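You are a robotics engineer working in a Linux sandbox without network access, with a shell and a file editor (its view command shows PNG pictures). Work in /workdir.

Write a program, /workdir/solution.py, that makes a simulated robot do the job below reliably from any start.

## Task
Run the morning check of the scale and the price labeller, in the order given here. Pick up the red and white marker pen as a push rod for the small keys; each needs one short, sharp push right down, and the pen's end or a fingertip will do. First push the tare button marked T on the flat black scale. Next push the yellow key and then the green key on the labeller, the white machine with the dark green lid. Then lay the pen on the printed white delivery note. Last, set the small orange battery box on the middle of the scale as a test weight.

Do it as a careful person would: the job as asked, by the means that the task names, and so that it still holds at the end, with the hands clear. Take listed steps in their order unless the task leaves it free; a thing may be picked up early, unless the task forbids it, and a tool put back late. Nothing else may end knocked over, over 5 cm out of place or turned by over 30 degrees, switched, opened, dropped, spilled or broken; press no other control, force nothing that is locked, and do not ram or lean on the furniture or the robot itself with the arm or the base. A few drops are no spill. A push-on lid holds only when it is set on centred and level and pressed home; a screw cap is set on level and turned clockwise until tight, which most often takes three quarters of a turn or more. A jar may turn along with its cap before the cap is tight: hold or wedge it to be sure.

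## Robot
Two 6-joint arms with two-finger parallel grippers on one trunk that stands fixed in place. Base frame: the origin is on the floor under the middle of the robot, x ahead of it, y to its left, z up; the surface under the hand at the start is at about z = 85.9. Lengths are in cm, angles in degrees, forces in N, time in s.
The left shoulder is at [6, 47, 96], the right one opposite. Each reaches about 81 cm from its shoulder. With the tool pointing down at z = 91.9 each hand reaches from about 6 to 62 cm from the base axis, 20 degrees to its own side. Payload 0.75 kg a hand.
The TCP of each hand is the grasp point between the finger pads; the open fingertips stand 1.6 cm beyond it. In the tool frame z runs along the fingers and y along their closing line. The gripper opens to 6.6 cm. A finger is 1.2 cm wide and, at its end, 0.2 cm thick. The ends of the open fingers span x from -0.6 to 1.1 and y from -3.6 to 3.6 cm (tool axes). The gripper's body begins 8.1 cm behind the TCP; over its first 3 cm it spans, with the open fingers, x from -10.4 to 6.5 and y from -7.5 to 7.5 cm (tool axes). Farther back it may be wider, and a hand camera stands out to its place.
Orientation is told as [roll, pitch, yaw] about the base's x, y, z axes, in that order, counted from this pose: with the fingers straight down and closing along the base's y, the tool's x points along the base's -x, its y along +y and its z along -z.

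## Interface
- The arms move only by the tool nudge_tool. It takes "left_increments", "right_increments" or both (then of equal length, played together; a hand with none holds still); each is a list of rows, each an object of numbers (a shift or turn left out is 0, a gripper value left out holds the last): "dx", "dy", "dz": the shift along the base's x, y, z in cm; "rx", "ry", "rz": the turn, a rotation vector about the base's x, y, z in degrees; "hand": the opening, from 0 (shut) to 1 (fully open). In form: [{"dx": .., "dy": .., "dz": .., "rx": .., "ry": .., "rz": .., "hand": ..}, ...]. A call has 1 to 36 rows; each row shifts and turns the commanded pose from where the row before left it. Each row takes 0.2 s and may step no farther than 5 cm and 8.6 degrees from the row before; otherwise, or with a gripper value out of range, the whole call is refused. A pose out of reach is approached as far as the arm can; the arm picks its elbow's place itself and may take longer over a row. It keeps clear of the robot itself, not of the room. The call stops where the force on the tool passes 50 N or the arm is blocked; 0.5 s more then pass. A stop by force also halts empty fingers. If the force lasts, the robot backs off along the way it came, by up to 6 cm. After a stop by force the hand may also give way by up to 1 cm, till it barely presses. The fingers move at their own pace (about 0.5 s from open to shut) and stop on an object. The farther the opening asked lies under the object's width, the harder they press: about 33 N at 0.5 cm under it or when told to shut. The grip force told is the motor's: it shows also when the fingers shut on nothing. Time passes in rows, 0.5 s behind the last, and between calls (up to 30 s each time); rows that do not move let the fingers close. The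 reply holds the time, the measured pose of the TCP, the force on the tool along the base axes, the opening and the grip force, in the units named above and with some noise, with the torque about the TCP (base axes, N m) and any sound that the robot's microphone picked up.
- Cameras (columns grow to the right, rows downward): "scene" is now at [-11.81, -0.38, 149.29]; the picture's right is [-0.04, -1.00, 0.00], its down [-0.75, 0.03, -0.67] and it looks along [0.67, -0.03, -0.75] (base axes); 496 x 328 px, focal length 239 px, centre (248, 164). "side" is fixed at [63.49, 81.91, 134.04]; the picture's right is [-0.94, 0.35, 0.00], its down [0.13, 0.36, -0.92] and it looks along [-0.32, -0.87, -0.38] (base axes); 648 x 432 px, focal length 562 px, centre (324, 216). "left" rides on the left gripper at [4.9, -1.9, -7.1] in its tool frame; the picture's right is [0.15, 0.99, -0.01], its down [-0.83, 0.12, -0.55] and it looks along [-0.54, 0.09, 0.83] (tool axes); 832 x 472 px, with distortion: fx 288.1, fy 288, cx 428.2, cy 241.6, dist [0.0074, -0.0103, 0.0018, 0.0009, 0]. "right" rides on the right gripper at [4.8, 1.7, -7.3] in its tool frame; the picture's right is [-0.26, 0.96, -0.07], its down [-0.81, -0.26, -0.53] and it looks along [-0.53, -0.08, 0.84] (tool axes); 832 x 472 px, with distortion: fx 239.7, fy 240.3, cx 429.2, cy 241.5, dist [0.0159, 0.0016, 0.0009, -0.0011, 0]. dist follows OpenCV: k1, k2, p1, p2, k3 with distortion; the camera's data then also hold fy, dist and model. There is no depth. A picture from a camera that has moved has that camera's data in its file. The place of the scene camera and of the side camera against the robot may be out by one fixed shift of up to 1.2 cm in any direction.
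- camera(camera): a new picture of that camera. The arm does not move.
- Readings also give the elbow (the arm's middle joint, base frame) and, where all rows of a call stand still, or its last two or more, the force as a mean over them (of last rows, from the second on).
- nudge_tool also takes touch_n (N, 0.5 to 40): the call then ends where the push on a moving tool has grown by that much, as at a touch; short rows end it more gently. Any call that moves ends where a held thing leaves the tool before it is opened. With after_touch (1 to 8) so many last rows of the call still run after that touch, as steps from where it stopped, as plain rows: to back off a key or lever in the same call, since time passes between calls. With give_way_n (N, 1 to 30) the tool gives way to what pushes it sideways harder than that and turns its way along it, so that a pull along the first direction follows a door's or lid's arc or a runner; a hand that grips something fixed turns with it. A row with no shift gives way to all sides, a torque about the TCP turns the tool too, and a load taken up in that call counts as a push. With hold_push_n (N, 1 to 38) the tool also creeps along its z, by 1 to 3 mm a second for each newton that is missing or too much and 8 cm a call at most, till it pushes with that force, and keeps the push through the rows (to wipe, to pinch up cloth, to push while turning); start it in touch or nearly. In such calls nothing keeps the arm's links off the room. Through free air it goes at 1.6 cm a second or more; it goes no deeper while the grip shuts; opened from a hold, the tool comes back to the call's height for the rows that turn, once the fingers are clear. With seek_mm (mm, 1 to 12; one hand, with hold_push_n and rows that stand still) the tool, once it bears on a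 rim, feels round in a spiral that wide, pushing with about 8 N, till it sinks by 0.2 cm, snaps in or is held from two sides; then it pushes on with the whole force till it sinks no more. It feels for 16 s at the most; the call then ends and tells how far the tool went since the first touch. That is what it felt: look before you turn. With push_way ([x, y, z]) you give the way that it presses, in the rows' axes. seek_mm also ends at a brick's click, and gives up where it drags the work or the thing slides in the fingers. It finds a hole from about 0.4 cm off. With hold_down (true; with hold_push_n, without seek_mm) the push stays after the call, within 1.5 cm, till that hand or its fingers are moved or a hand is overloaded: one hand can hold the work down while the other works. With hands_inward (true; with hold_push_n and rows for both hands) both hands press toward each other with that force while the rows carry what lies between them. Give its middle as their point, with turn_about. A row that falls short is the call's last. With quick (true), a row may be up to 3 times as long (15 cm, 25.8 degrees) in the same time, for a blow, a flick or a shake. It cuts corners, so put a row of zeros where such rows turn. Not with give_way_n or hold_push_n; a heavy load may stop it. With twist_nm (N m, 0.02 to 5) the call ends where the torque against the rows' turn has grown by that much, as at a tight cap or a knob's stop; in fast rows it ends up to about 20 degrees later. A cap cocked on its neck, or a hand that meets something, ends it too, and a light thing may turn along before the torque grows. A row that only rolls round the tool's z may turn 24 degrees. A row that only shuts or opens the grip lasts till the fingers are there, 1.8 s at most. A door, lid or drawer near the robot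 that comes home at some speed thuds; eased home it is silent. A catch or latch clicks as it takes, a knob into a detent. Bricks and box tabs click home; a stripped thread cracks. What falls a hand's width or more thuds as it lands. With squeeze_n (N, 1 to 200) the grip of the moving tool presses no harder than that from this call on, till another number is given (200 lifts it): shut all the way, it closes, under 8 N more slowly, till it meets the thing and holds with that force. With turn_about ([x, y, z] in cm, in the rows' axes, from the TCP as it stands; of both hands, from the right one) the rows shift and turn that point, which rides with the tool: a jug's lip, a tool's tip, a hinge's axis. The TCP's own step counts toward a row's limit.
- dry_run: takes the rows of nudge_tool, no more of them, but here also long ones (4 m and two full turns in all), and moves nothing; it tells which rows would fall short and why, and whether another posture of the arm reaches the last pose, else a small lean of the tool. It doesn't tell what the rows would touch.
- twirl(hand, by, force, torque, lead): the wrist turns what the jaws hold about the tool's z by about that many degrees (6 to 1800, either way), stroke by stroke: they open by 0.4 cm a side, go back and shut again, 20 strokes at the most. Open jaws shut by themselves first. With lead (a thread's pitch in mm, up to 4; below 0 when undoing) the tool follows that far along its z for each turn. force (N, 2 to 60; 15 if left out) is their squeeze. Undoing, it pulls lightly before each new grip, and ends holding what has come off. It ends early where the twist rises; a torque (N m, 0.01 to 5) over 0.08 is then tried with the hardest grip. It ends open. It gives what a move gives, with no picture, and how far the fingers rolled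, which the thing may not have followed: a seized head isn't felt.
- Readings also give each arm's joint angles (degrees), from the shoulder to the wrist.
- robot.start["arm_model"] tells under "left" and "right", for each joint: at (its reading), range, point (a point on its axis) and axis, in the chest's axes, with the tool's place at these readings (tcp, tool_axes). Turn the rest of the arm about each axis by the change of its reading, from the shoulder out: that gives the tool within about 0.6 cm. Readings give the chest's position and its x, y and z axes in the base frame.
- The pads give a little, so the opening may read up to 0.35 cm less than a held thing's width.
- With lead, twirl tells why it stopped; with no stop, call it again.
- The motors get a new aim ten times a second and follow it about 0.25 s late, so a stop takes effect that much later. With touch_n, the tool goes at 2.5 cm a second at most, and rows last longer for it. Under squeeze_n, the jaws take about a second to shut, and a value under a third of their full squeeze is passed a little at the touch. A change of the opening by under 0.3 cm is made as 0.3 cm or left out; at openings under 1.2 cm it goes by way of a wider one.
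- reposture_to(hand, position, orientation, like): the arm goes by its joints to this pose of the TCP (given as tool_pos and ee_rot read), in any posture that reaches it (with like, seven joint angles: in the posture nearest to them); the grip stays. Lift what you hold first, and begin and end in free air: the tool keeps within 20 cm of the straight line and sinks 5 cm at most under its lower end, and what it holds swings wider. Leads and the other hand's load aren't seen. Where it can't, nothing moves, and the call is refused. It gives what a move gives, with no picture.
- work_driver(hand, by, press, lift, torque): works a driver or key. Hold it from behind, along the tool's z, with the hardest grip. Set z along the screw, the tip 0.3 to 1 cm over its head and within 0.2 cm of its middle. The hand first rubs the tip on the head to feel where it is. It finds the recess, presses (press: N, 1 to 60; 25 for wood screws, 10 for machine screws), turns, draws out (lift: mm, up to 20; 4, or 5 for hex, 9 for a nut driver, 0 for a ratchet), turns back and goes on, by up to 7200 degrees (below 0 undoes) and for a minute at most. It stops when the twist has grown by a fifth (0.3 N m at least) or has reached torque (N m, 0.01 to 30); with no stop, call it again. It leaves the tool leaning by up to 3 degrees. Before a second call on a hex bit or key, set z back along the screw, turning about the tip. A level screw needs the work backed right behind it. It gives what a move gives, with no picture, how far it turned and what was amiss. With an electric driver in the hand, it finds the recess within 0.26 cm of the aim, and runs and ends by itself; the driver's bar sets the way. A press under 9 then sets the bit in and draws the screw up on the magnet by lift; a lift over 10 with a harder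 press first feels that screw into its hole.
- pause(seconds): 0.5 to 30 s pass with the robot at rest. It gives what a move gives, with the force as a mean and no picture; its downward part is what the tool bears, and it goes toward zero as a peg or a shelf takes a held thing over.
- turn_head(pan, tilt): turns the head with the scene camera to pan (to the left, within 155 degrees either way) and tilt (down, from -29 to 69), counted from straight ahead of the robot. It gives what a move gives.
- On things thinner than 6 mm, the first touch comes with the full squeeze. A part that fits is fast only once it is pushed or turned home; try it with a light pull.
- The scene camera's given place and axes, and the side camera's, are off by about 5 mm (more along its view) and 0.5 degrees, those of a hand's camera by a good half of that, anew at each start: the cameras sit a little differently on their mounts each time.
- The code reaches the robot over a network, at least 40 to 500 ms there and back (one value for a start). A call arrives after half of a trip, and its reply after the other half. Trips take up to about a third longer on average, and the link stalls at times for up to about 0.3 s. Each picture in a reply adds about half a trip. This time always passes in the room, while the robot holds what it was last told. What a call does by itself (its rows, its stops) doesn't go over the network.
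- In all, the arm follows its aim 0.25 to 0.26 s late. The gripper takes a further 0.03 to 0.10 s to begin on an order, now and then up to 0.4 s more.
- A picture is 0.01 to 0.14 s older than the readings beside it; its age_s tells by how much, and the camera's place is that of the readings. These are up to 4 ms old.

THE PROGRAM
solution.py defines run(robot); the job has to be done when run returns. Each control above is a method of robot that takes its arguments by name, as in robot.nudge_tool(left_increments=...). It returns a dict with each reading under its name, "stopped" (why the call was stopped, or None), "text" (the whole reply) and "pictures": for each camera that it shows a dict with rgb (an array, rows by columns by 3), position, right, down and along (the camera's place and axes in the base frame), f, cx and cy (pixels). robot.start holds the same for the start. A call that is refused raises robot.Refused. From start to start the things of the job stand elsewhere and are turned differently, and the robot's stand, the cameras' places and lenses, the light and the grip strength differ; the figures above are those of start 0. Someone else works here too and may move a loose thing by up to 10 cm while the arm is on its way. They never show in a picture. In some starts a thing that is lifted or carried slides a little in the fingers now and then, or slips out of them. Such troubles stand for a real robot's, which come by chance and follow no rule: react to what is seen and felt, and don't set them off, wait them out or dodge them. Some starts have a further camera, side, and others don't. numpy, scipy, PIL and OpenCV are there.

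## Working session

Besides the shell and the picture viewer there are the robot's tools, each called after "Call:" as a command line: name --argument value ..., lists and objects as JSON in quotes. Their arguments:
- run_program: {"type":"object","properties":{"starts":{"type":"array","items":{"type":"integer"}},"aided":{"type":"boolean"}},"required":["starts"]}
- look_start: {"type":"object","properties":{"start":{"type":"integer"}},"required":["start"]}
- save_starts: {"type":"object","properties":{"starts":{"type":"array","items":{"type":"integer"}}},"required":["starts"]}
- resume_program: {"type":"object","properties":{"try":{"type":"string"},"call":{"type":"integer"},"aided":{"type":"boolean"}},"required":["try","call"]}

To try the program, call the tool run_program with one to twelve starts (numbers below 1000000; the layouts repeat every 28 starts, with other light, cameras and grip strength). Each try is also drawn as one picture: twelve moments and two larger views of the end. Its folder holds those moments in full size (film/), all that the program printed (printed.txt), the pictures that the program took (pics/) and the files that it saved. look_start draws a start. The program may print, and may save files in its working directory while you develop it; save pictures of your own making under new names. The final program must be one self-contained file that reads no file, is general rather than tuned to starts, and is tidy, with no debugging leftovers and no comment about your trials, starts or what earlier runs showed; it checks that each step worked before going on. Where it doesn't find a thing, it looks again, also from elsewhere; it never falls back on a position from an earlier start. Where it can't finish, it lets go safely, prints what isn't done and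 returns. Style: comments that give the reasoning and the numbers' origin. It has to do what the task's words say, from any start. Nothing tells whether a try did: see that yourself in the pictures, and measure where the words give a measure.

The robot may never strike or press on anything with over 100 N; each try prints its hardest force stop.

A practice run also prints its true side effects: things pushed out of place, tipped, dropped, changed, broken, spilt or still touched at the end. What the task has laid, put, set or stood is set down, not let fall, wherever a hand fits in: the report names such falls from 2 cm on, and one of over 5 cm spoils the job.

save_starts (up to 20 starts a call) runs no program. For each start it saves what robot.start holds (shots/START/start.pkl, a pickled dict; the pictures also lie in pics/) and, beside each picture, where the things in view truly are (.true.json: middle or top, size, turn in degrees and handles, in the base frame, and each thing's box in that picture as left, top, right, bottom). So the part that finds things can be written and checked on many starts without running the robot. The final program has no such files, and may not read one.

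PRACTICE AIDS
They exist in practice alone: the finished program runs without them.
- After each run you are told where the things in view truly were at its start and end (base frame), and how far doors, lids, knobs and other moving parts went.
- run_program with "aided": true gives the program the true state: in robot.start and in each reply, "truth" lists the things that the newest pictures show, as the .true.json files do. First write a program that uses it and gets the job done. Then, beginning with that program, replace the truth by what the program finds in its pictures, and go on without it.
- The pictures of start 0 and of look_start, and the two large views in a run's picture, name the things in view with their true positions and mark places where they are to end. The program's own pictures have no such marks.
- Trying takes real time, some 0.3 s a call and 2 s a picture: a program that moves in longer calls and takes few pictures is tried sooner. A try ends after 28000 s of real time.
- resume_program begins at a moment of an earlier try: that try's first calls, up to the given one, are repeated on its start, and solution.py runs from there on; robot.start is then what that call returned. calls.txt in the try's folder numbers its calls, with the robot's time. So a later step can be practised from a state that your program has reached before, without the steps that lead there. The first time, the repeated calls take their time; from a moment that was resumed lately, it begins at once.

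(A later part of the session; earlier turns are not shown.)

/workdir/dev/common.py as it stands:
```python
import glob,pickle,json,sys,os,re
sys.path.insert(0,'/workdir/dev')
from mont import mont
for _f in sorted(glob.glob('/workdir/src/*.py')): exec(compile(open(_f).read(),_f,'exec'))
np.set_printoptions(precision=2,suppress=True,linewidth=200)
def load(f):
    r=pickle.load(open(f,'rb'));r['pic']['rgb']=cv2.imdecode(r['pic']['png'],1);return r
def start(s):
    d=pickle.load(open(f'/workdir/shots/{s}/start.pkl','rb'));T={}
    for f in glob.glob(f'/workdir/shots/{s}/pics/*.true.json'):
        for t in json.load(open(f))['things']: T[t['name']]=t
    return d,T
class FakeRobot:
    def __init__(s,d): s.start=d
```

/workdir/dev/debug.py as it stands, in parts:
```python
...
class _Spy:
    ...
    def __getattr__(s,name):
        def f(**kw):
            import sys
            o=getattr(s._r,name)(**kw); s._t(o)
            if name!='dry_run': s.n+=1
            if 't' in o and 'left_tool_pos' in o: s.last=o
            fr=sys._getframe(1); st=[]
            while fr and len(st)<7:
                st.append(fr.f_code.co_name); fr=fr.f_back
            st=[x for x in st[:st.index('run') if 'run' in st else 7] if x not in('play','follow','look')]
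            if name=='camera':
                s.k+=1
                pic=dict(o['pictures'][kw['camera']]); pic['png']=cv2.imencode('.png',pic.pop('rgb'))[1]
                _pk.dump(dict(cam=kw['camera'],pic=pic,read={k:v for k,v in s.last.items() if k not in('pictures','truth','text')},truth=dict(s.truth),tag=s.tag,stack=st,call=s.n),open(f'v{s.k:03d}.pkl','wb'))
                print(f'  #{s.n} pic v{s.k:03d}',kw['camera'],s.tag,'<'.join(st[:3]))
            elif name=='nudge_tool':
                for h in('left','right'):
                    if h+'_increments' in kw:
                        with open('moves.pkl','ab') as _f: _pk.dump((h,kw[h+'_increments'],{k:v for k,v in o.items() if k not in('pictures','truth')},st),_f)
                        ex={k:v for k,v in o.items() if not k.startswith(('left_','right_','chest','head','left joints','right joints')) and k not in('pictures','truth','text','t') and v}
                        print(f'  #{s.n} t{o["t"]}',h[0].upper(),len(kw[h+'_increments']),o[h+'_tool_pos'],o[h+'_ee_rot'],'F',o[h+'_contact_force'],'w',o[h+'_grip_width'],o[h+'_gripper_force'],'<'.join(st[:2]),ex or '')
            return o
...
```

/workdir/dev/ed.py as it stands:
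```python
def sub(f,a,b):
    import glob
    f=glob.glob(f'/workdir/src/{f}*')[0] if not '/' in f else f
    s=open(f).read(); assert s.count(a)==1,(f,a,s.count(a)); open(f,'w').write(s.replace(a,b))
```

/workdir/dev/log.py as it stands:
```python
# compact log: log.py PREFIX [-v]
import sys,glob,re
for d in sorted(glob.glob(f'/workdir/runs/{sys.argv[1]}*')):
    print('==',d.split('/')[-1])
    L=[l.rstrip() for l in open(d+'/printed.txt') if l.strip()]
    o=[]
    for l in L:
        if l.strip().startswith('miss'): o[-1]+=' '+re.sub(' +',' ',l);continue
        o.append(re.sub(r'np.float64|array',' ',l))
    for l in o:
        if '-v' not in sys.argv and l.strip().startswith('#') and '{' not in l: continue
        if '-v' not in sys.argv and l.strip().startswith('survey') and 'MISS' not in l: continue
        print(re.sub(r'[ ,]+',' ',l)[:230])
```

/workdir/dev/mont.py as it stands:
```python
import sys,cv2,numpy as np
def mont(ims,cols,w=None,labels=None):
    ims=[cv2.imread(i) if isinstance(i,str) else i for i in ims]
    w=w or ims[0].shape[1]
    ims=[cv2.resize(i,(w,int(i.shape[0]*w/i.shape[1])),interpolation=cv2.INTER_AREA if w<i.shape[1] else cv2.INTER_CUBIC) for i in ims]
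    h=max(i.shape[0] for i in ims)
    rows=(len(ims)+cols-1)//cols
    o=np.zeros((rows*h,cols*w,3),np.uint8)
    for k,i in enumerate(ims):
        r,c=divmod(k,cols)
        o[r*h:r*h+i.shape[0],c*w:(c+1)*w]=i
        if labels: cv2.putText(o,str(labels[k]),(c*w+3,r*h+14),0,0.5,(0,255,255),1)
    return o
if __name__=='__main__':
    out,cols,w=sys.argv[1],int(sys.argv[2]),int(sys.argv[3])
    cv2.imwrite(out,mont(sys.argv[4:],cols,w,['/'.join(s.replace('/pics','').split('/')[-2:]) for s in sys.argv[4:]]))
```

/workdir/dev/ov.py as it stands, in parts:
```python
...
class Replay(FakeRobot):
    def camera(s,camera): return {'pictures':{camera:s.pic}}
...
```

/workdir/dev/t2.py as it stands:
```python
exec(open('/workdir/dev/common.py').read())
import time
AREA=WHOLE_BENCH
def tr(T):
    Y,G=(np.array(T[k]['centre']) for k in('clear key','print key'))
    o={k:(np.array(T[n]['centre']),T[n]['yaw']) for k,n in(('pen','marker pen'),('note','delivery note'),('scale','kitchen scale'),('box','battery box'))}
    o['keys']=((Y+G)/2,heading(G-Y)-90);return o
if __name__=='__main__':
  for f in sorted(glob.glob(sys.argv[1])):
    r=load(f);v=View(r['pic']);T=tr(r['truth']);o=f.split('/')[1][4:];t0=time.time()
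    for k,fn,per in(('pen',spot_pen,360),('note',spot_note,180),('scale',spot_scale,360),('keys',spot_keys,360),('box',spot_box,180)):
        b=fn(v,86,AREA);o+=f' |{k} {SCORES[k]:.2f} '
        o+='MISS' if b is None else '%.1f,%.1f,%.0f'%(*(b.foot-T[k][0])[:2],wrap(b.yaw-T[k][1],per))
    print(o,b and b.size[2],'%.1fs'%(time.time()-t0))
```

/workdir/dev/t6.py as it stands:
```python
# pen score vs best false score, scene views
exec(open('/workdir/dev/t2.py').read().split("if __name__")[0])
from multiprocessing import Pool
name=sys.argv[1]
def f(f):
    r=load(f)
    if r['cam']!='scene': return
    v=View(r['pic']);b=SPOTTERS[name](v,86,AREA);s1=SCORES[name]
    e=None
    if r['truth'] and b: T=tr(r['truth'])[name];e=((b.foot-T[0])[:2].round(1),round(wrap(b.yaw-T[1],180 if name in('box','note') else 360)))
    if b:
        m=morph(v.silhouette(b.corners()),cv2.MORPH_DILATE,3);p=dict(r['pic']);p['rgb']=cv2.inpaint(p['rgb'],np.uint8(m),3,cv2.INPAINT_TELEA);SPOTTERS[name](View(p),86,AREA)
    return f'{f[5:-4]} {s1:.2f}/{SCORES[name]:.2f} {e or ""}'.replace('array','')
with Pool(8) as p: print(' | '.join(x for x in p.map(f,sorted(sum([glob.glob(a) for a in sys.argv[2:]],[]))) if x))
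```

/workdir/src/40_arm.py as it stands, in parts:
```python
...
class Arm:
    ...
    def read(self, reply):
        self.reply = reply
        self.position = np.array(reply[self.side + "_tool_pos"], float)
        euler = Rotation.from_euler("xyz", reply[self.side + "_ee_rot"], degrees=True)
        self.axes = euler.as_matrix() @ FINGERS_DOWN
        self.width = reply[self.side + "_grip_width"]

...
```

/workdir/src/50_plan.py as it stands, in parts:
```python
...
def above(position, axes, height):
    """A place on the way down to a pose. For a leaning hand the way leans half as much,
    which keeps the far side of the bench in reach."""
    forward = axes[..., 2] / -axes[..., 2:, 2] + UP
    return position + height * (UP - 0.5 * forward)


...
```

```bash
cd /workdir && python dev/log.py 011
```

```text
== 011_start0
STEP pick up the pen
 fetch pen left 0.8751494748460308
 grasp 0.88 lean 35 yaw 364 offset [0.36 0. 1.89]
 spot pen 0.64 ( ([42.35 30.22 86. ]) 180 (1.8))
 fit pen [41.42 30.19 86.52] 183 1.008 skew [-0.08 -1.02 -0.1 ] 0.95 [44 30]
 grasp 0.87 lean 35 yaw 363 offset [0.36 0. 1.89]
 fit pen [41.26 30.46 86.08] 183 0.993 skew [-0.26 1.07 -0.06] 0.96 [45 35]
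 at grasp [-0.08 -0.12 -0.19]
STEP push the tare button
push axes [ 17.35 5. -90. 0.02] 0.015625
 spot scale 0.24 ( ([ 48.13 -23.65 86.08]) 352 (1.8))
 fit scale [ 48. -23.32 85.72] 353 0.993 skew [ 2.47 0.82 -0.04] 0.97 [44 28]
 fit scale [ 47.93 -23.25 85.81] 353 1.002 skew [ 1. 0.75 -0.13] 0.99 [44 36]
 hover [ 0.01 -0. 2.22]
 #30 t53.7 R 7 [52.36 -32.83 93.01] [4.3 0.0 -72.7] F [4.2 2.1 -7.2] w 0.0 25.4 push<push_tare {'heard': 'click'} miss [ 0.05 0.04 -0.5 ]
STEP push the yellow key
push axes [ 11. 54. 180. 0.15] 0.16629750677808494
 spot keys 0.84 ( ([ 66.61 -14.96 85.95]) 12 (10.35))
 fit keys [ 67.38 -14.2 85.8 ] 11 0.996 skew [ 4.2 0.45 -0.06] 1.0 [35 31]
 fit keys [ 66.94 -14.26 85.61] 10 0.994 skew [5.36 1.76 0.16] 1.0 [33 29]
 hover [-0.05 -0.06 2.07]
 #40 t76.2 R 8 [66.47 -16.94 100.12] [0.5 53.2 -168.5] F [0.2 -0.4 -8.2] w 0.0 26.2 push<push_key {'heard': 'click'} miss [ 0.26 0.25 -0.8 ]
STEP push the green key
push axes [ 15.16 51. 170. 0.17] 0.27951952883173226
 spot keys 0.93 ( ([ 67.14 -14.06 85.61]) 9 (10.35))
 fit keys [ 67.45 -14.34 85.69] 10 1.002 skew [4.22 1.1 0.01] 1.0 [39 33]
 fit keys [ 67.34 -14.27 85.71] 10 1.001 skew [5.6 0.32 0.26] 1.0 [40 48]
 hover [0.06 0.06 2.18]
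 #49 t90.0 R 8 [65.91 -11.96 100.34] [-11.2 49.3 -179.7] F [3.3 2.5 -8.1] w 0.0 25.8 push<push_key {'heard': 'click'} miss [ 0.17 -0.08 -0.81]
STEP lay the pen on the note
 place 0.15 [55.92 2.44 85.81] 340.0
 at place [-0.12 0.11 0.72]
 pen on note [-0. -0.5 -0. ]
STEP set the box on the scale
 fetch box right 0.06120512430126992
 grasp 0.06 lean 0 yaw 35 offset [0.36 0. 2.8 ]
 spot box 0.83 ( ([37.7 -3.5 85.37]) 41 (4.0))
 fit box [37.11 -4.04 85.28] 40 0.998 skew [ 3.73 2.47 -0.19] 0.98 [44]
 grasp 0.01 lean 0 yaw 40 offset [0.36 0. 2.8 ]
 fit box [37.14 -4.53 85.22] 41 0.999 skew [-0.92 2.71 -0.49] 1.0 [47]
 at grasp [ 0.04 -0.28 0.75]
Trying to set the box on the scale: the fingers missed the box.
STEP set the box on the scale
 fetch box right 0.0608146721704355
 grasp 0.06 lean 0 yaw 35 offset [0.36 0. 2.8 ]
 spot box 0.81 ( ([37.11 -5.48 85.39]) 39 (4.0))
 fit box [37.52 -4.48 85.21] 40 0.996 skew [2.93 1.67 0.17] 1.0 [45]
 grasp 0.01 lean 0 yaw 40 offset [0.36 0. 2.8 ]
 fit box [37.29 -4.95 85.13] 41 0.998 skew [-2.23 3.7 -0.43] 0.98 [43]
 at grasp [-0.06 -0.09 0.83]
Trying to set the box on the scale: the fingers missed the box.
Not done: set the box on the scale.
== 011_start1
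STEP pick up the pen
 fetch pen left 0.07280680457319276
 grasp 0.07 lean 5 yaw 25 offset [0.43 0. 1.74]
 spot pen 0.58 ( ([43.53 30.16 86. ]) 30 (1.8))
 fit pen [43.47 30.09 86.36] 29 1.006 skew [ 0.39 -0.46 0.07] 0.93 [36 37]
 grasp 0.04 lean 5 yaw 29 offset [0.43 0. 1.74]
 fit pen [43.53 30.93 86.21] 30 0.996 skew [ 1.19 -2.2 -0.35] 0.93 [40 43]
 at grasp [-0.02 -0.05 -0.08]
STEP push the tare button
push axes [ 18.55 20. -90. 0.25] 0.260152025846829
 spot scale 0.18 ( ([ 45.42 -21.9 86.21]) 4 (1.8))
 fit scale [ 45.51 -21.51 86.06] 3 0.997 skew [ 0.96 -0.12 0.06] 0.99 [45 31]
 fit scale [ 45.05 -21.94 85.87] 3 0.996 skew [-0.9 1.55 -0.53] 0.95 [44 39]
 hover [-0.13 0.02 2.17]
 #29 t46.5 R 7 [50.74 -30.72 89.84] [20.8 -0.1 -71.4] F [-5.5 -2.9 -1.5] w 0.0 0.0 push<push_tare {'stopped': 'stopped in row 5 (right hand): the force on the tool passed its limit at 50 N (the readings are from after the stop); t
STEP push the yellow key
 #30 t47.3 L 1 [46.12 31.48 96.24] [0.4 -4.5 29.6] F [-7.3 3.9 -3.8] w 1.54 33.0 hold_pen<push_key {'stops so far': '1 the hardest at 50 N'}
 #31 t48.3 R 2 [50.74 -30.72 89.85] [20.8 0.0 -71.4] F [2.7 2.3 3.0] w 0.0 0.0 grip<push {'stops so far': '1 the hardest at 50 N'}
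push axes [ -6. 51. 180. 0.18] 0.24768875925359207
 #32 t56.2 R 36 [52.19 -24.78 104.59] [-35.3 25.2 115.2] F [1.5 0.8 7.3] w 0.0 0.0 travel<push {'stops so far': '1 the hardest at 50 N'}
 #33 t58.8 R 10 [52.43 -23.23 104.54] [2.8 49.9 175.4] F [-2.6 -2.1 3.3] w 0.0 0.0 travel<push {'stops so far': '1 the hardest at 50 N'} miss [ 0.23 0.2 -0.49]
 spot keys 0.89 ( ([ 64.42 -20.35 86.04]) -6 (10.35))
 fit keys [ 65.22 -20.08 86.27] -5 1.004 skew [ 0.34 -1.41 -0.05] 1.0 [40 33]
 #35 t61.0 R 5 [58.71 -22.11 101.02] [-0.2 50.7 173.6] F [1.4 3.0 5.9] w 0.0 0.2 travel<push {'stops so far': '1 the hardest at 50 N'} miss [-0.11 0.08 -0.23]
 fit keys [ 64.97 -20.18 86.35] -6 1.003 skew [ 1.42 -1.95 0.19] 1.0 [37 47]
 #37 t62.7 R 4 [63.57 -22.94 101.03] [-0.2 50.9 173.8] F [-18.0 -11.7 -3.2] w 0.0 0.1 go<push {'stops so far': '1 the hardest at 50 N'} miss [ 0.05 -0.14 -0.29]
 #38 t63.7 R 2 [63.63 -22.78 100.19] [-0.1 51.2 174.1] F [1.5 0.9 6.4] w 0.0 0.1 go<settle_at {'stops so far': '1 the hardest at 50 N'} miss [0.11 0.02 0.17]
 hover [0.11 0.02 2.37]
 #39 t66.0 R 8 [63.49 -22.7 101.08] [1.2 50.2 175.2] F [0.5 -1.4 -8.3] w 0.0 0.0 push<push_key {'heard': 'click' 'stops so far': '1 the hardest at 50 N'} miss [-0.03 0.1 -0.74]
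STEP push the green key
 #40 t66.8 L 1 [46.12 31.48 96.24] [0.4 -4.5 29.6] F [-7.6 2.8 -3.3] w 1.54 33.0 hold_pen<push_key {'stops so far': '1 the hardest at 50 N'}
 #41 t67.8 R 2 [63.49 -22.7 101.08] [1.2 50.2 175.1] F [-0.2 -1.0 -9.4] w 0.0 0.0 grip<push {'stops so far': '1 the hardest at 50 N'}
push axes [ 4.32 45. 180. 0.02] 0.015625
 #42 t70.1 R 8 [53.51 -18.15 106.94] [-0.7 45.4 -176.7] F [16.2 13.9 4.9] w 0.0 0.0 travel<push {'stops so far': '1 the hardest at 50 N'} miss [0.28 0.19 0.52]
 spot keys 0.92 ( ([ 65.77 -19.98 86.35]) -6 (10.35))
 fit keys [ 65.6 -19.97 86.47] -6 1.003 skew [ 1.61 -1.74 0.02] 1.0 [41 33]
 #44 t72.4 R 6 [59.73 -17.9 101.91] [-0.3 45.1 -175.5] F [1.9 1.1 7.3] w 0.0 0.0 travel<push {'stops so far': '1 the hardest at 50 N'} miss [-0.14 -0.21 0.35]
 fit keys [ 65.23 -20.17 86.43] -6 0.999 skew [ 2.71 -2.29 0.14] 1.0 [40 33]
 #46 t74.1 R 4 [64.43 -17.65 101.08] [-0.4 45.1 -176.0] F [-23.0 -14.1 -5.8] w 0.0 0.0 go<push {'stops so far': '1 the hardest at 50 N'} miss [-0.05 -0.13 -0.39]
 #47 t75.1 R 2 [64.42 -17.51 100.35] [0.6 44.8 -175.5] F [3.7 2.1 6.9] w 0.0 0.0 go<settle_at {'stops so far': '1 the hardest at 50 N'} miss [-0.06 0.01 0.18]
 hover [-0.06 0.01 2.38]
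 #48 t77.3 R 8 [64.68 -17.48 102.96] [-0.9 46.1 -176.5] F [-15.5 -10.3 -7.4] w 0.0 0.0 push<push_key {'heard': 'click' 'stops so far': '1 the hardest at 50 N'} miss [0.2 0.04 0.99]
STEP lay the pen on the note
 #49 t78.2 L 1 [46.12 31.48 96.25] [0.4 -4.5 29.6] F [-7.5 3.9 -4.5] w 1.54 33.0 hold_pen<lay_pen {'stops so far': '1 the hardest at 50 N'}
 #50 t85.6 R 34 [25.94 -46.97 113.36] [-0.6 1.2 0.4] F [10.6 0.4 6.5] w 0.0 0.0 park<lay_pen {'stops so far': '1 the hardest at 50 N'} miss [-0.06 0.03 0.36]
 place 0.0 [48.84 13.73 86.21] 330.0
 #51 t89.0 L 14 [48.97 13.78 91.24] [-1.2 -4.7 -29.5] F [2.7 -1.4 6.0] w 1.54 32.6 travel<set_down {'stops so far': '1 the hardest at 50 N'} miss [-0.24 0.27 -0.21]
 #52 t90.3 L 3 [49.24 13.43 89.43] [0.0 -5.1 -30.4] F [2.7 -0.4 6.3] w 1.54 32.8 go<settle_at {'stops so far': '1 the hardest at 50 N'} miss [ 0.03 -0.08 -0.02]
 #53 t91.1 L 1 [49.24 13.39 89.07] [0.0 -5.1 -30.4] F [2.7 -1.1 5.5] w 1.54 32.6 touch_down<set_down {'stops so far': '1 the hardest at 50 N'}
 #54 t91.9 L 1 [49.19 13.43 88.72] [0.0 -5.0 -30.5] F [2.8 -1.2 5.9] w 1.54 33.3 touch_down<set_down {'stops so far': '1 the hardest at 50 N'}
 #55 t92.7 L 1 [49.26 13.38 88.36] [0.0 -5.1 -30.5] F [2.5 -0.6 6.6] w 1.54 33.1 touch_down<set_down {'stops so far': '1 the hardest at 50 N'}
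 #56 t93.5 L 1 [49.37 13.29 88.26] [0.0 -5.5 -30.5] F [6.1 -4.8 10.3] w 1.54 33.1 touch_down<set_down {'stops so far': '1 the hardest at 50 N'}
 #57 t94.4 L 1 [49.42 13.3 88.14] [0.0 -5.7 -30.5] F [4.2 -2.4 10.3] w 1.54 33.5 touch_down<set_down {'stops so far': '1 the hardest at 50 N'}
 #58 t95.2 L 1 [49.44 13.31 87.93] [0.0 -5.9 -30.5] F [5.9 -5.0 13.7] w 1.54 32.9 touch_down<set_down {'stops so far': '1 the hardest at 50 N'}
 #59 t96.0 L 1 [49.36 13.32 87.97] [0.1 -5.7 -30.5] F [-9.9 7.9 2.3] w 1.54 33.6 touch_down<set_down {'stops so far': '1 the hardest at 50 N'}
 at place [ 0.15 -0.19 0.02]
 #60 t97.2 L 2 [49.55 13.65 88.07] [0.3 -5.6 -30.3] F [-4.8 5.2 3.8] w 4.62 0.0 grip<set_down {'stops so far': '1 the hardest at 50 N'}
 #61 t98.8 L 5 [49.16 13.59 91.75] [-0.2 -3.5 -30.1] F [0.5 -0.4 -8.2] w 4.64 0.0 go<set_down {'stops so far': '1 the hardest at 50 N'} miss [-0.21 -0.16 -1.02]
 #62 t103.7 L 21 [24.37 54.65 114.87] [-0.5 -1.6 0.1] F [9.6 3.0 7.3] w 4.64 0.1 park<survey {'stops so far': '1 the hardest at 50 N'} miss [ 0.37 -0.35 1.87]
 pen on note [ 0.61 1.37 -0. ]
STEP set the box on the scale
 fetch box left inf
 grasp 2.98 lean 45 yaw -46 offset [0.86 0. 2.92]
 #65 t110.6 L 2 [24.28 54.73 114.83] [-0.7 -1.5 0.3] F [10.4 2.0 7.1] w 6.6 0.2 grip<pick_up {'stops so far': '1 the hardest at 50 N'}
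 #66 t116.2 L 25 [47.23 3.28 97.31] [1.0 -44.2 -46.4] F [1.6 -0.4 7.2] w 6.6 0.0 travel<pick_up {'stops so far': '1 the hardest at 50 N'} miss [-0.35 -0.01 -1.21]
 spot box 0.88 ( ([55.73 -5.18 87.12]) 137 (4.0))
 fit box [55.6 -4.71 86.87] 137 0.998 skew [ 3.82 -1.88 -0.05] 1.0 [46]
 grasp 2.93 lean 45 yaw 317 offset [0.86 0. 2.92]
 #68 t118.6 L 6 [54.1 -3.18 94.64] [-0.1 -44.2 -43.6] F [-7.7 8.4 2.7] w 6.6 0.1 travel<pick_up {'stops so far': '1 the hardest at 50 N'} miss [-0.01 0.12 -0.94]
 #69 t119.7 L 2 [54.1 -3.18 94.64] [-0.1 -44.2 -43.6] F [-7.6 8.7 2.8] w 6.6 0.1 grip<pick_up {'stops so far': '1 the hardest at 50 N'}
 fit box [55.12 -4.89 86.34] 136 0.992 skew [ 4.7 -1.99 0.42] 0.58 [43]
 #71 t121.2 L 3 [54.35 -3.99 93.58] [-0.1 -45.5 -44.0] F [-14.1 16.6 0.9] w 6.6 0.1 go<settle_at {'stops so far': '1 the hardest at 50 N'} miss [0.05 0.1 0.32]
 #72 t123.0 L 6 [55.72 -5.43 89.26] [-0.3 -45.1 -44.4] F [-21.9 22.7 -0.6] w 6.6 0.1 go<pick_up {'stops so far': '1 the hardest at 50 N'} miss [-0.01 0.06 0. ]
 at grasp [-0.01 0.06 0. ]
 #73 t124.5 L 2 [55.83 -5.57 89.28] [-0.4 -45.1 -44.3] F [6.2 -7.7 6.7] w 2.57 30.3 grip<pick_up {'stops so far': '1 the hardest at 50 N'}
 #74 t125.7 L 2 [55.9 -5.46 89.15] [-0.1 -45.1 -44.4] F [-2.9 1.6 2.7] w 6.55 0.1 grip<pick_up {'stops so far': '1 the hardest at 50 N'}
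 #75 t127.2 L 4 [53.76 -3.63 94.39] [-0.1 -44.2 -44.5] F [20.4 -21.2 -2.0] w 6.55 0.0 go<pick_up {'stops so far': '1 the hardest at 50 N'} miss [ 0.1 -0.17 -0.67]
Trying to set the box on the scale: the fingers missed the box.
STEP set the box on the scale
 #76 t132.8 L 25 [24.31 54.89 115.77] [-0.4 -1.8 0.0] F [-0.5 -2.5 -8.5] w 6.55 0.0 park<survey {'stops so far': '1 the hardest at 50 N'} miss [ 0.31 -0.11 2.77]
 fetch box left inf
 grasp 2.96 lean 45 yaw -44 offset [0.86 0. 2.92]
 #79 t139.4 L 2 [24.3 54.9 115.82] [-0.4 -1.9 0.0] F [-1.4 -1.1 -9.2] w 6.55 0.0 grip<pick_up {'stops so far': '1 the hardest at 50 N'}
 #80 t144.8 L 24 [46.39 2.71 97.38] [0.9 -43.9 -44.6] F [2.3 -0.4 6.0] w 6.55 0.0 travel<pick_up {'stops so far': '1 the hardest at 50 N'} miss [-0.45 -0.04 -1.21]
 spot box 0.91 ( ([55.66 -4.76 86.55]) 137 (4.0))
 fit box [55.28 -4.94 86.62] 137 1.001 skew [ 3.42 -0.69 0.08] 0.91 [43]
 grasp 2.91 lean 45 yaw 317 offset [0.86 0. 2.92]
 #82 t147.2 L 6 [53.89 -3.35 94.69] [-0.3 -45.1 -43.1] F [1.0 -3.2 5.6] w 6.55 0.0 travel<pick_up {'stops so far': '1 the hardest at 50 N'} miss [ 0.09 0.18 -0.65]
 #83 t148.2 L 2 [53.89 -3.34 94.69] [-0.3 -45.1 -43.1] F [1.3 -3.2 6.3] w 6.55 0.1 grip<pick_up {'stops so far': '1 the hardest at 50 N'}
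 fit box [55.13 -5.08 86.35] 136 0.996 skew [ 3.91 -2.99 0.26] 0.78 [41]
 #85 t149.7 L 3 [54.22 -4.09 93.17] [0.0 -44.6 -43.9] F [-16.6 19.1 0.2] w 6.55 0.1 go<settle_at {'stops so far': '1 the hardest at 50 N'} miss [-0.09 0.19 -0.1 ]
 #86 t150.8 L 2 [54.47 -4.49 93.44] [-0.1 -45.4 -44.1] F [-14.6 18.8 -0.1] w 6.55 0.1 go<settle_at {'stops so far': '1 the hardest at 50 N'} miss [ 0.16 -0.21 0.17]
 #87 t151.8 L 2 [54.13 -4.2 92.02] [0.3 -44.1 -44.3] F [19.7 -22.8 -1.4] w 6.55 0.1 go<settle_at {'stops so far': '1 the hardest at 50 N'} miss [-0.18 0.08 -1.25]
 #88 t153.5 L 5 [55.77 -5.52 90.32] [0.0 -45.5 -43.8] F [-20.3 23.2 -0.9] w 6.55 0.1 go<pick_up {'stops so far': '1 the hardest at 50 N'} miss [0.02 0.15 1.05]
 at grasp [0.02 0.15 1.05]
 #89 t154.9 L 2 [55.8 -5.62 90.17] [-0.4 -45.8 -43.6] F [-9.3 9.9 1.6] w 1.97 28.6 grip<pick_up {'stops so far': '1 the hardest at 50 N'}
 #90 t156.3 L 2 [55.77 -5.44 89.64] [-0.1 -45.3 -43.8] F [9.9 -9.7 4.2] w 6.59 0.0 grip<pick_up {'stops so far': '1 the hardest at 50 N'}
 #91 t157.7 L 4 [53.87 -4.14 95.06] [0.1 -44.8 -43.9] F [20.9 -21.6 -2.1] w 6.59 0.1 go<pick_up {'stops so far': '1 the hardest at 50 N'} miss [ 0.21 -0.48 -0.01]
Trying to set the box on the scale: the fingers missed the box.
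Not done: set the box on the scale.
== 011_start14
STEP pick up the pen
 fetch pen left 0.20403690793447068
 grasp 0.2 lean -10 yaw 62 offset [0.22 0. 1.66]
 spot pen 0.63 ( ([29.63 28.9 86. ]) 65 (1.8))
 fit pen [29.97 30.16 85.71] 60 0.994 skew [ 3.81 -2.46 0.23] 0.84 [43 42]
 grasp 0.1 lean -10 yaw 60 offset [0.22 0. 1.66]
 fit pen [29.68 28.99 84.68] 61 0.974 skew [-1.18 -0.03 -0.59] 0.84 [48 10]
 at grasp [0.05 0.04 0.32]
STEP push the tare button
push axes [ 34.01 20. -90. 0.25] 0.2605351832414011
 spot scale 0.21 ( ([ 43.95 -10.36 84.68]) 8 (1.8))
 fit scale [ 43.66 -10.19 84.38] 11 0.995 skew [ 1.54 0.45 -0.17] 0.99 [47 28]
 fit scale [ 43.29 -10.3 84.63] 11 1.006 skew [ 2.03 0.36 -0.19] 0.96 [46 34]
 hover [-0.09 0.01 2.22]
 #28 t46.9 R 7 [50.11 -18.24 91.88] [19.2 0.2 -56.2] F [0.9 0.2 -9.1] w 0.0 23.9 push<push_tare {'heard': 'click'} miss [-0.01 0.09 -0.37]
STEP push the yellow key
push axes [ 5. 54. 180. 0.15] 0.15250127644197872
 spot keys 0.95 ( ([62.93 -5.27 84.66]) 6 (10.35))
 fit keys [62.76 -5.03 84.79] 5 1.003 skew [ 2.68 1. -0.01] 0.98 [34 28]
 fit keys [62.68 -5.06 84.92] 3 1.005 skew [4.59 0.65 0.49] 1.0 [33 40]
 hover [-0.01 -0.03 1.76]
 #39 t67.8 R 8 [61.58 -7.75 99.72] [0.4 53.7 -174.6] F [-0.2 -0.5 -9.0] w 0.0 23.5 push<push_key {'heard': 'click'} miss [-0.02 0.18 -0.62]
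STEP push the green key
push axes [ 18.16 60. 170. 0.31] 0.45472222222222214
 spot keys 0.96 ( ([63.18 -4.56 84.92]) 3 (10.35))
 fit keys [62.95 -4.81 85.06] 3 1.003 skew [3.62 1.16 0.04] 0.99 [39 29]
 fit keys [63.01 -4.99 85.1 ] 2 1.001 skew [4.79 0.59 0.42] 1.0 [43 45]
 hover [-0.01 -0.03 2.44]
 hover [ 0.05 -0.08 3.06]
 #52 t84.8 R 11 [61.71 -2.65 100.23] [-16.5 58.7 178.9] F [0.0 0.3 -8.2] w 0.0 23.4 push<push_key {'heard': 'click'} miss [ 0.08 0.02 -0.11]
STEP lay the pen on the note
 place 0.0 [56.58 41.3 84.68] 340.0
 at place [-0.29 0.09 0.45]
 #64 t108.2 L 17 [50.63 41.98 111.31] [0.1 10.0 -20.3] F [-6.6 0.8 -10.0] w 4.56 0.1 park<survey {'left hand out of reach approached as far as the arm can': 'row 7 (row 7: joint 5 at its end (1 is at the shoulder); short by 1.6 cm
 pen on note [-0.21 1.54 -0. ]
STEP set the box on the scale
 fetch box left 0.764812667476878
 grasp 0.76 lean 35 yaw 12 offset [0.74 0. 2.99]
 spot box 0.9 ( ([45.53 13.57 84.93]) 10 (4.0))
 fit box [45.4 13.86 84.93] 10 1.0 skew [-0.07 0.36 -0.07] 1.0 [43]
 grasp 0.71 lean 35 yaw 10 offset [0.74 0. 2.99]
 fit box [45.73 13.9 84.8 ] 11 0.997 skew [ 1.61 -1.78 -0.1 ] 0.83 [46]
 at grasp [-0.09 0.06 -0.06]
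Trying to set the box on the scale: the fingers missed the box.
STEP set the box on the scale
 fetch box left 0.7341303730755097
 grasp 0.73 lean 35 yaw 10 offset [0.74 0. 2.99]
 spot box 0.88 ( ([45.63 14.38 85.43]) 9 (4.0))
 fit box [45.14 14.04 84.97] 9 0.994 skew [-0.25 0.7 0.04] 0.98 [43]
 grasp 0.72 lean 35 yaw 9 offset [0.74 0. 2.99]
 fit box [48.89 14.94 84.85] 10 0.988 skew [ 1.57 -8.24 -0.45] 0.56 [45]
Trying to set the box on the scale: the box is not clearly seen.
Not done: set the box on the scale.
== 011_start7
STEP pick up the pen
 fetch pen left inf
Trying to pick up the pen: the left hand cannot get at the pen.
STEP pick up the pen
 fetch pen left inf
Trying to pick up the pen: the left hand cannot get at the pen.
Not done: pick up the pen; push the tare button; push the yellow key; push the green key; lay the pen on the note; set the box on the scale.
```

```bash
cd /workdir && grep -h '#29 ' runs/011_start1/printed.txt | cut -c100-700; python dev/log.py 011_start0 -v | grep -B4 -A3 "at grasp" | tail -18;  python dev/log.py 011_start14 -v | grep -A1 "at grasp" | tail -2; ls runs/011_start0/film; python - <<'E'
exec(open('/workdir/dev/common.py').read())
for s in (0,1,14):
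  fs=sorted(glob.glob(f'runs/011_start{s}/v*.pkl'))
  print(len(fs),load(fs[0])['truth']['battery box'],'\n',load(fs[-1])['truth']['battery box'])
ims=[load(f)['pic']['rgb'][:,:,::-1] for s in (0,1,14) for f in sorted(glob.glob(f'runs/011_start{s}/v*.pkl'))[-4::3]]
cv2.imwrite('dev/m1.png',mont(ims,2,750))
E
```

```text
_tare {'stopped': 'stopped in row 5 (right hand): the force on the tool passed its limit at 50 N (the readings are from after the stop); the commanded pose is now the measured one', 'heard': 'click', 'stops so far': '1, the hardest at 50 N', 'stopped in row 5 (right hand)': 'the force on the tool passed its limit at 50 N (the readings are from after the stop); the commanded pose is now the measured one'}
--
 #67 pic v012 right locate<pick_up<fetch
 fit box [37.14 -4.53 85.22] 41 0.999 skew [-0.92 2.71 -0.49] 1.0 [47]
 #68 t134.3 R 2 [37.35 -4.23 91.95] [0.0 0.4 41.9] F [15.1 22.0 1.3] w 6.6 0.0 go<settle_at miss [-0.06 0.06 -0.07]
 #69 t136.2 R 5 [37.45 -4.57 88.77] [0.2 -0.6 41.6] F [1.3 3.8 6.2] w 6.6 0.0 go<pick_up miss [ 0.04 -0.28 0.75]
 at grasp [ 0.04 -0.28 0.75]
 #70 t138.1 R 2 [37.52 -4.64 88.55] [0.1 -0.8 41.5] F [4.1 6.3 6.8] w 2.18 31.7 grip<pick_up
 #71 t139.5 R 2 [37.52 -4.64 88.5] [0.2 -0.8 41.3] F [2.0 4.0 4.8] w 6.6 0.1 grip<pick_up
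 #72 t140.9 R 3 [37.19 -4.29 93.11] [-0.2 0.8 41.5] F [-0.5 0.1 -7.9] w 6.6 0.0 go<pick_up miss [-0.22 0. -0.71]
--
 #81 pic v015 right locate<pick_up<fetch
 fit box [37.29 -4.95 85.13] 41 0.998 skew [-2.23 3.7 -0.43] 0.98 [43]
 #82 t162.6 R 2 [37.67 -4.78 91.51] [-0.4 0.6 41.1] F [18.3 22.4 0.2] w 6.6 0.0 go<settle_at miss [ 0.1 -0.07 -0.42]
 #83 t164.5 R 5 [37.51 -4.8 88.76] [0.2 -0.7 41.5] F [3.4 3.9 5.0] w 6.6 0.1 go<pick_up miss [-0.06 -0.09 0.83]
 at grasp [-0.06 -0.09 0.83]
 #84 t166.1 R 2 [37.44 -4.76 88.63] [0.2 -0.7 41.5] F [6.4 8.0 7.4] w 1.97 32.9 grip<pick_up
 #85 t167.8 R 2 [37.44 -4.76 88.62] [0.2 -0.7 41.6] F [1.9 4.5 4.9] w 6.56 0.0 grip<pick_up
 #86 t169.3 R 3 [37.45 -4.77 93.14] [-0.1 0.7 41.4] F [0.0 0.8 -8.5] w 6.56 0.0 go<pick_up miss [-0.12 -0.06 -0.59]
 at grasp [-0.09 0.06 -0.06]
 #75 t127.9 L 2 [46.38 14.1 87.68] [0.2 -35.1 10.1] F [1.8 -4.2 6.6] w 2.64 27.4 grip<pick_up
00_0s.png
01_9s.png
02_28s.png
03_39s.png
04_56s.png
05_70s.png
06_87s.png
07_104s.png
08_118s.png
09_136s.png
10_157s.png
11_169s.png
15 {'name': 'battery box', 'centre': [36.7, -3.9, 87.9], 'size': [9.5, 5.2, 4.0], 'yaw': 38.0, 'tilt': 0, 'foot_top_z': [85.9, 89.9]} 
 {'name': 'battery box', 'centre': [37.0, -4.2, 87.9], 'corners': [[42.2, -3.4, 89.1], [39.1, 0.6, 86.8], [31.8, -5.0, 86.8], [34.8, -9.0, 86.0]], 'top_z': 90.0}
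15 {'name': 'battery box', 'centre': [55.3, -5.1, 88.1], 'size': [9.5, 5.2, 4.0], 'yaw': 135.0, 'tilt': 0, 'foot_top_z': [86.1, 90.1]} 
 {'name': 'battery box', 'centre': [55.2, -5.3, 88.1], 'corners': [[60.3, -6.9, 86.3], [53.8, -0.2, 87.0], [50.2, -3.7, 89.3], [56.7, -10.3, 89.3]], 'top_z': 90.2}
15 {'name': 'battery box', 'centre': [44.5, 13.3, 87.0], 'size': [9.5, 5.2, 4.0], 'yaw': -169.0, 'tilt': 0, 'foot_top_z': [85.0, 89.0]} 
 {'name': 'battery box', 'centre': [44.5, 13.6, 87.0], 'corners': [[49.5, 12.1, 85.2], [48.5, 16.9, 85.1], [39.4, 15.2, 88.2], [40.4, 10.3, 85.9]], 'top_z': 89.1}
```

View /workdir/dev/m1.png

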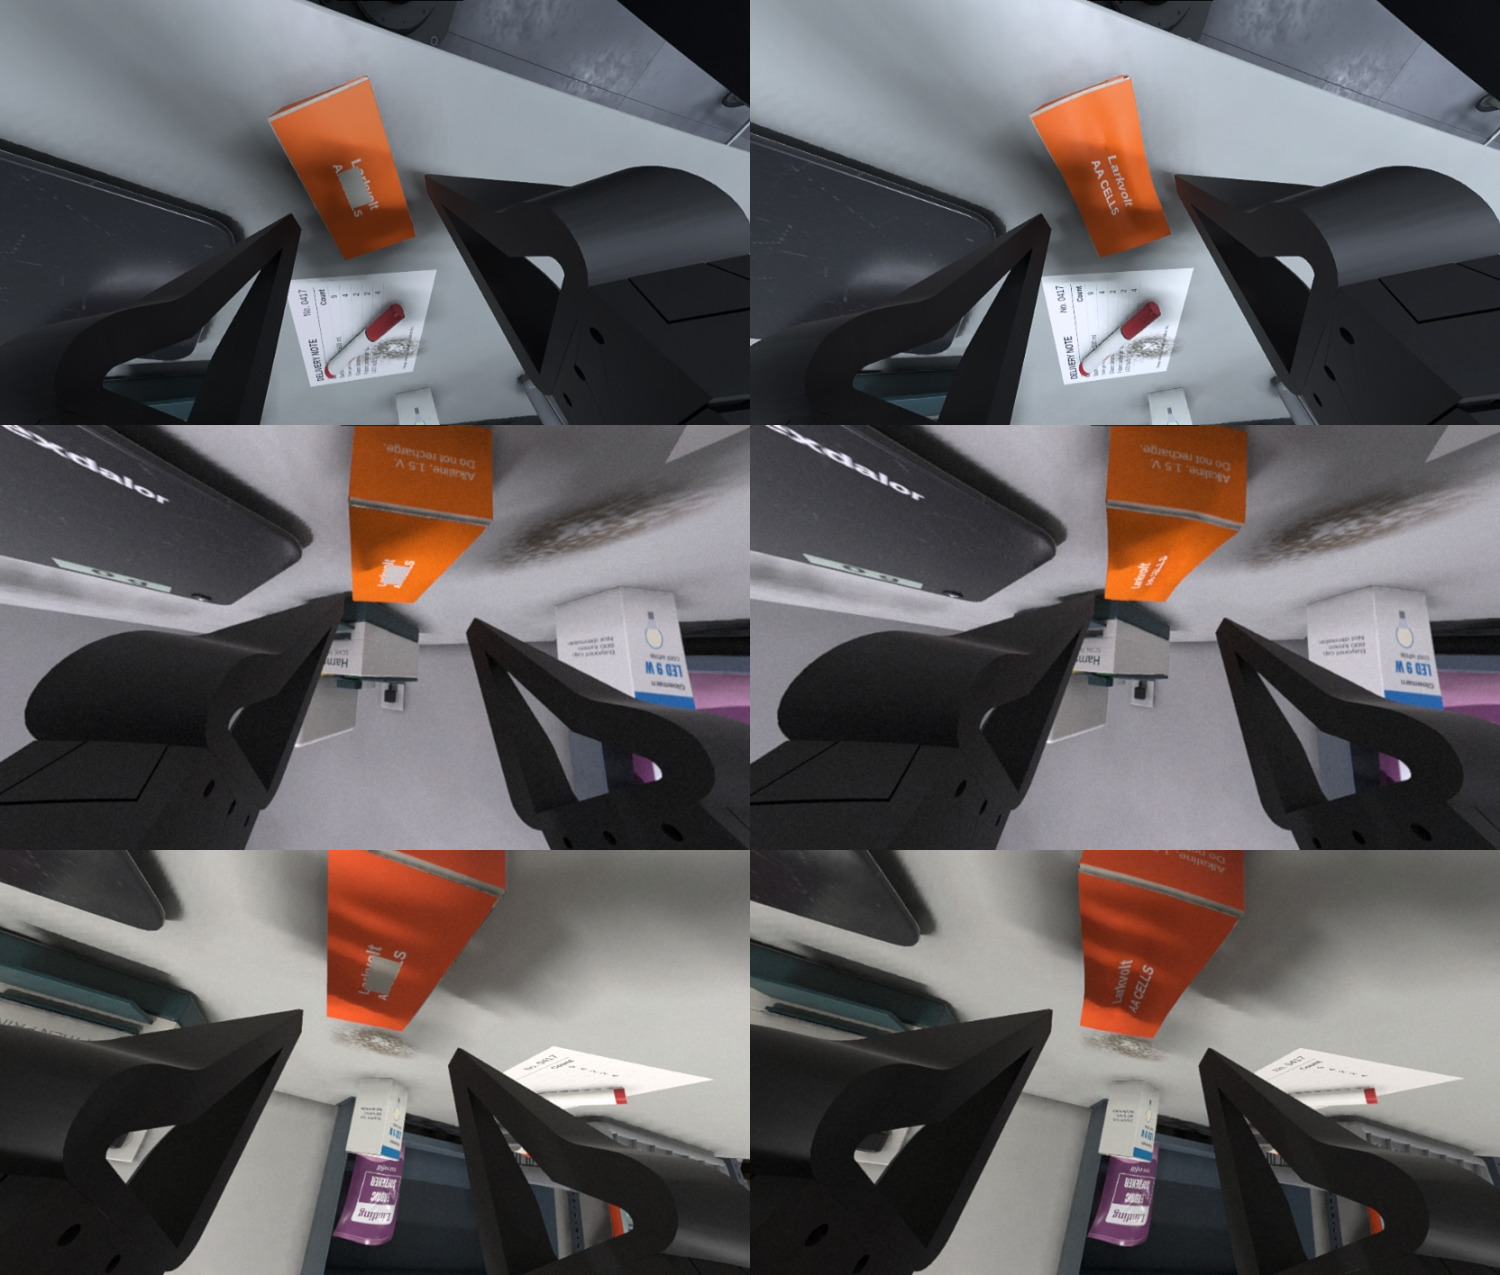

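```bash
cd /workdir
sed -i "s/if k not in('pictures','truth','text','t') and v}/XX/; s/and k not in('pictures','truth','text','t') and v}/and k not in('pictures','truth','text','t','stops so far') and not k.startswith('stopped in') and v}/" dev/debug.py
cat > solution.py <<'E'
def run(robot):
    def T():
        o=robot.camera(camera='right');t=o['truth'];t=t['things'] if isinstance(t,dict) else t
        b=[x for x in t if x['name']=='battery box']
        return b and {k:v for k,v in b[0].items() if k in('centre','size','tilt','yaw','top_z')}
    def N(rows,**k):
        o=robot.nudge_tool(right_increments=rows,**k);return o['right_grip_width'],o['right_gripper_force'],o['right_tool_pos'][2],o['right_contact_force'][2],o['stopped']
    for f in (2,3,4,6,8,11):
        print(f,N([{'hand':0},{},{}],squeeze_n=f))
        print('  up',N([{'dz':1}]*3+[{}]*5),T())
        N([{'dz':-1}]*3);N([{'hand':1},{}]);print('  after',T())
E
```

```text
(no output)
```

Call:
resume_program --try "011_start0" --call 69 --aided true

```text
start 0: the program ran to its end; ended at 195 s after 36 calls; force stops 0; side effects: the hand isn't clear of battery box; picture: runs/012_start0/film.png
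truly, at the start (base frame, cm): marker pen middle [41.9, 31.1, 86.8], turned -175.0 degrees; kitchen scale tare button middle [52.6, -32.1, 87.8], slid to -0.0 (shut 0.0, open 0.2); clear key middle [67.1, -17.8, 96.1], slid to -0.0 (shut 0.0, open 0.2); print key middle [66.5, -12.3, 96.1], slid to -0.0 (shut 0.0, open 0.2); delivery note middle [56.8, 3.1, 85.9], turned -163.0 degrees; battery box middle [36.7, -3.9, 87.9], turned 38.0 degrees; kitchen scale pan top [49.3, -20.8, 87.7], turned -12.0 degrees; kitchen scale middle [49.0, -22.5, 86.8], turned -12.0 degrees
truly, at the end (base frame, cm): marker pen middle [56.5, 2.9, 86.9], turned 162.0 degrees; clear key middle [67.1, -17.8, 96.1], slid to -0.0 (shut 0.0, open 0.2); print key middle [66.5, -12.3, 96.1], slid to -0.0 (shut 0.0, open 0.2); delivery note middle [56.8, 3.2, 85.9], turned -163.0 degrees; battery box middle [36.8, -4.5, 87.9]; kitchen scale pan top [49.3, -20.8, 87.7], turned -12.0 degrees; kitchen scale middle [49.0, -22.5, 86.8], turned -12.0 degrees; right bench drawer middle [49.6, -39.5, 74.0], slid to 0.0 (shut 0.0, open 33.0); labeller roll lid middle [75.5, -14.3, 96.5], turned to -0.0 degrees (shut 0.0, open 105.0); bathroom cleaner bottle middle [55.5, 57.3, 89.4], turned 155.0 degrees; price labeller middle [72.4, -20.7, 96.7], turned -83.0 degrees; boxed bulb middle [73.3, 17.1, 91.7], turned -68.0 degrees; left bench drawer middle [40.7, 36.0, 74.0], slid to 0.0 (shut 0.0, open 33.0); grey tote middle [60.2, 55.1, 91.4], turned -115.0 degrees
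truly, parts that move: kitchen scale tare button slides from 0 (shut) to 2 (open) mm: -0 at the start, -0 to -0 on the way, -0 at the end; clear key slides from 0 (shut) to 2 (open) mm: -0 at the start, -0 to -0 on the way, -0 at the end; print key slides from 0 (shut) to 2 (open) mm: -0 at the start, -0 to -0 on the way, -0 at the end; left bench drawer slides from 0 (shut) to 330 (open) mm: 0 at the start, 0 to 0 on the way, 0 at the end; right bench drawer slides from 0 (shut) to 330 (open) mm: 0 at the start, 0 to 0 on the way, 0 at the end; labeller roll lid turns from 0 (shut) to 105 (open) degrees: -0 at the start, -0 to -0 on the way, -0 at the end
2 (5.13, 1.4, 88.48, 0.3, None)
  up (4.79, 2.2, 89.77, -8.8, None) {'centre': [36.7, -4.5, 88.8], 'top_z': 90.9}
  after {'centre': [36.8, -4.3, 87.9], 'top_z': 89.9}
3 (4.86, 2.4, 88.48, 5.2, None)
  up (4.86, 2.1, 89.91, -7.5, None) {'centre': [36.6, -4.6, 89.3], 'top_z': 91.3}
  after {'centre': [36.9, -4.3, 87.9], 'top_z': 89.9}
4 (4.79, 3.4, 88.57, 4.9, None)
  up (4.79, 3.2, 89.84, -8.1, None) {'centre': [36.7, -4.6, 89.1], 'top_z': 91.2}
  after {'centre': [36.9, -4.3, 87.9], 'top_z': 89.9}
6 (4.69, 3.7, 88.58, 4.8, None)
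  up (4.45, 4.8, 89.88, -7.3, None) {'centre': [36.9, -4.6, 89.2], 'top_z': 91.2}
  after {'centre': [37.0, -4.4, 87.9], 'top_z': 89.9}
8 (4.39, 5.9, 88.63, 1.8, None)
  up (4.39, 6.1, 90.1, -8.4, None) {'centre': [36.8, -4.6, 89.3], 'top_z': 91.4}
  after {'centre': [37.0, -4.3, 87.9], 'top_z': 89.9}
11 (4.11, 9.0, 88.63, 4.3, None)
  up (3.94, 8.7, 89.8, -6.2, None) {'centre': [36.7, -4.6, 89.0], 'top_z': 91.4}
  after {'centre': [36.8, -4.5, 87.9], 'top_z': 90.0}
```

```bash
cd /workdir && ls runs/012_start0/pics | grep png | tr '\n' ' '; python - <<'E'
exec(open('/workdir/dev/common.py').read())
fs=sorted(glob.glob('runs/012_start0/pics/*right.png'))[-12:]
cv2.imwrite('dev/m1.png',mont([cv2.imread(f)[:400,180:640] for f in fs],4,380,[f'{n}N {w}' for n in(2,3,4,6,8,11) for w in('held','after')]))
E
```

```text
094_right.png 097_right.png 101_right.png 104_right.png 108_right.png 111_right.png 115_right.png 118_right.png 122_right.png 125_right.png 129_right.png 132_right.png 
```

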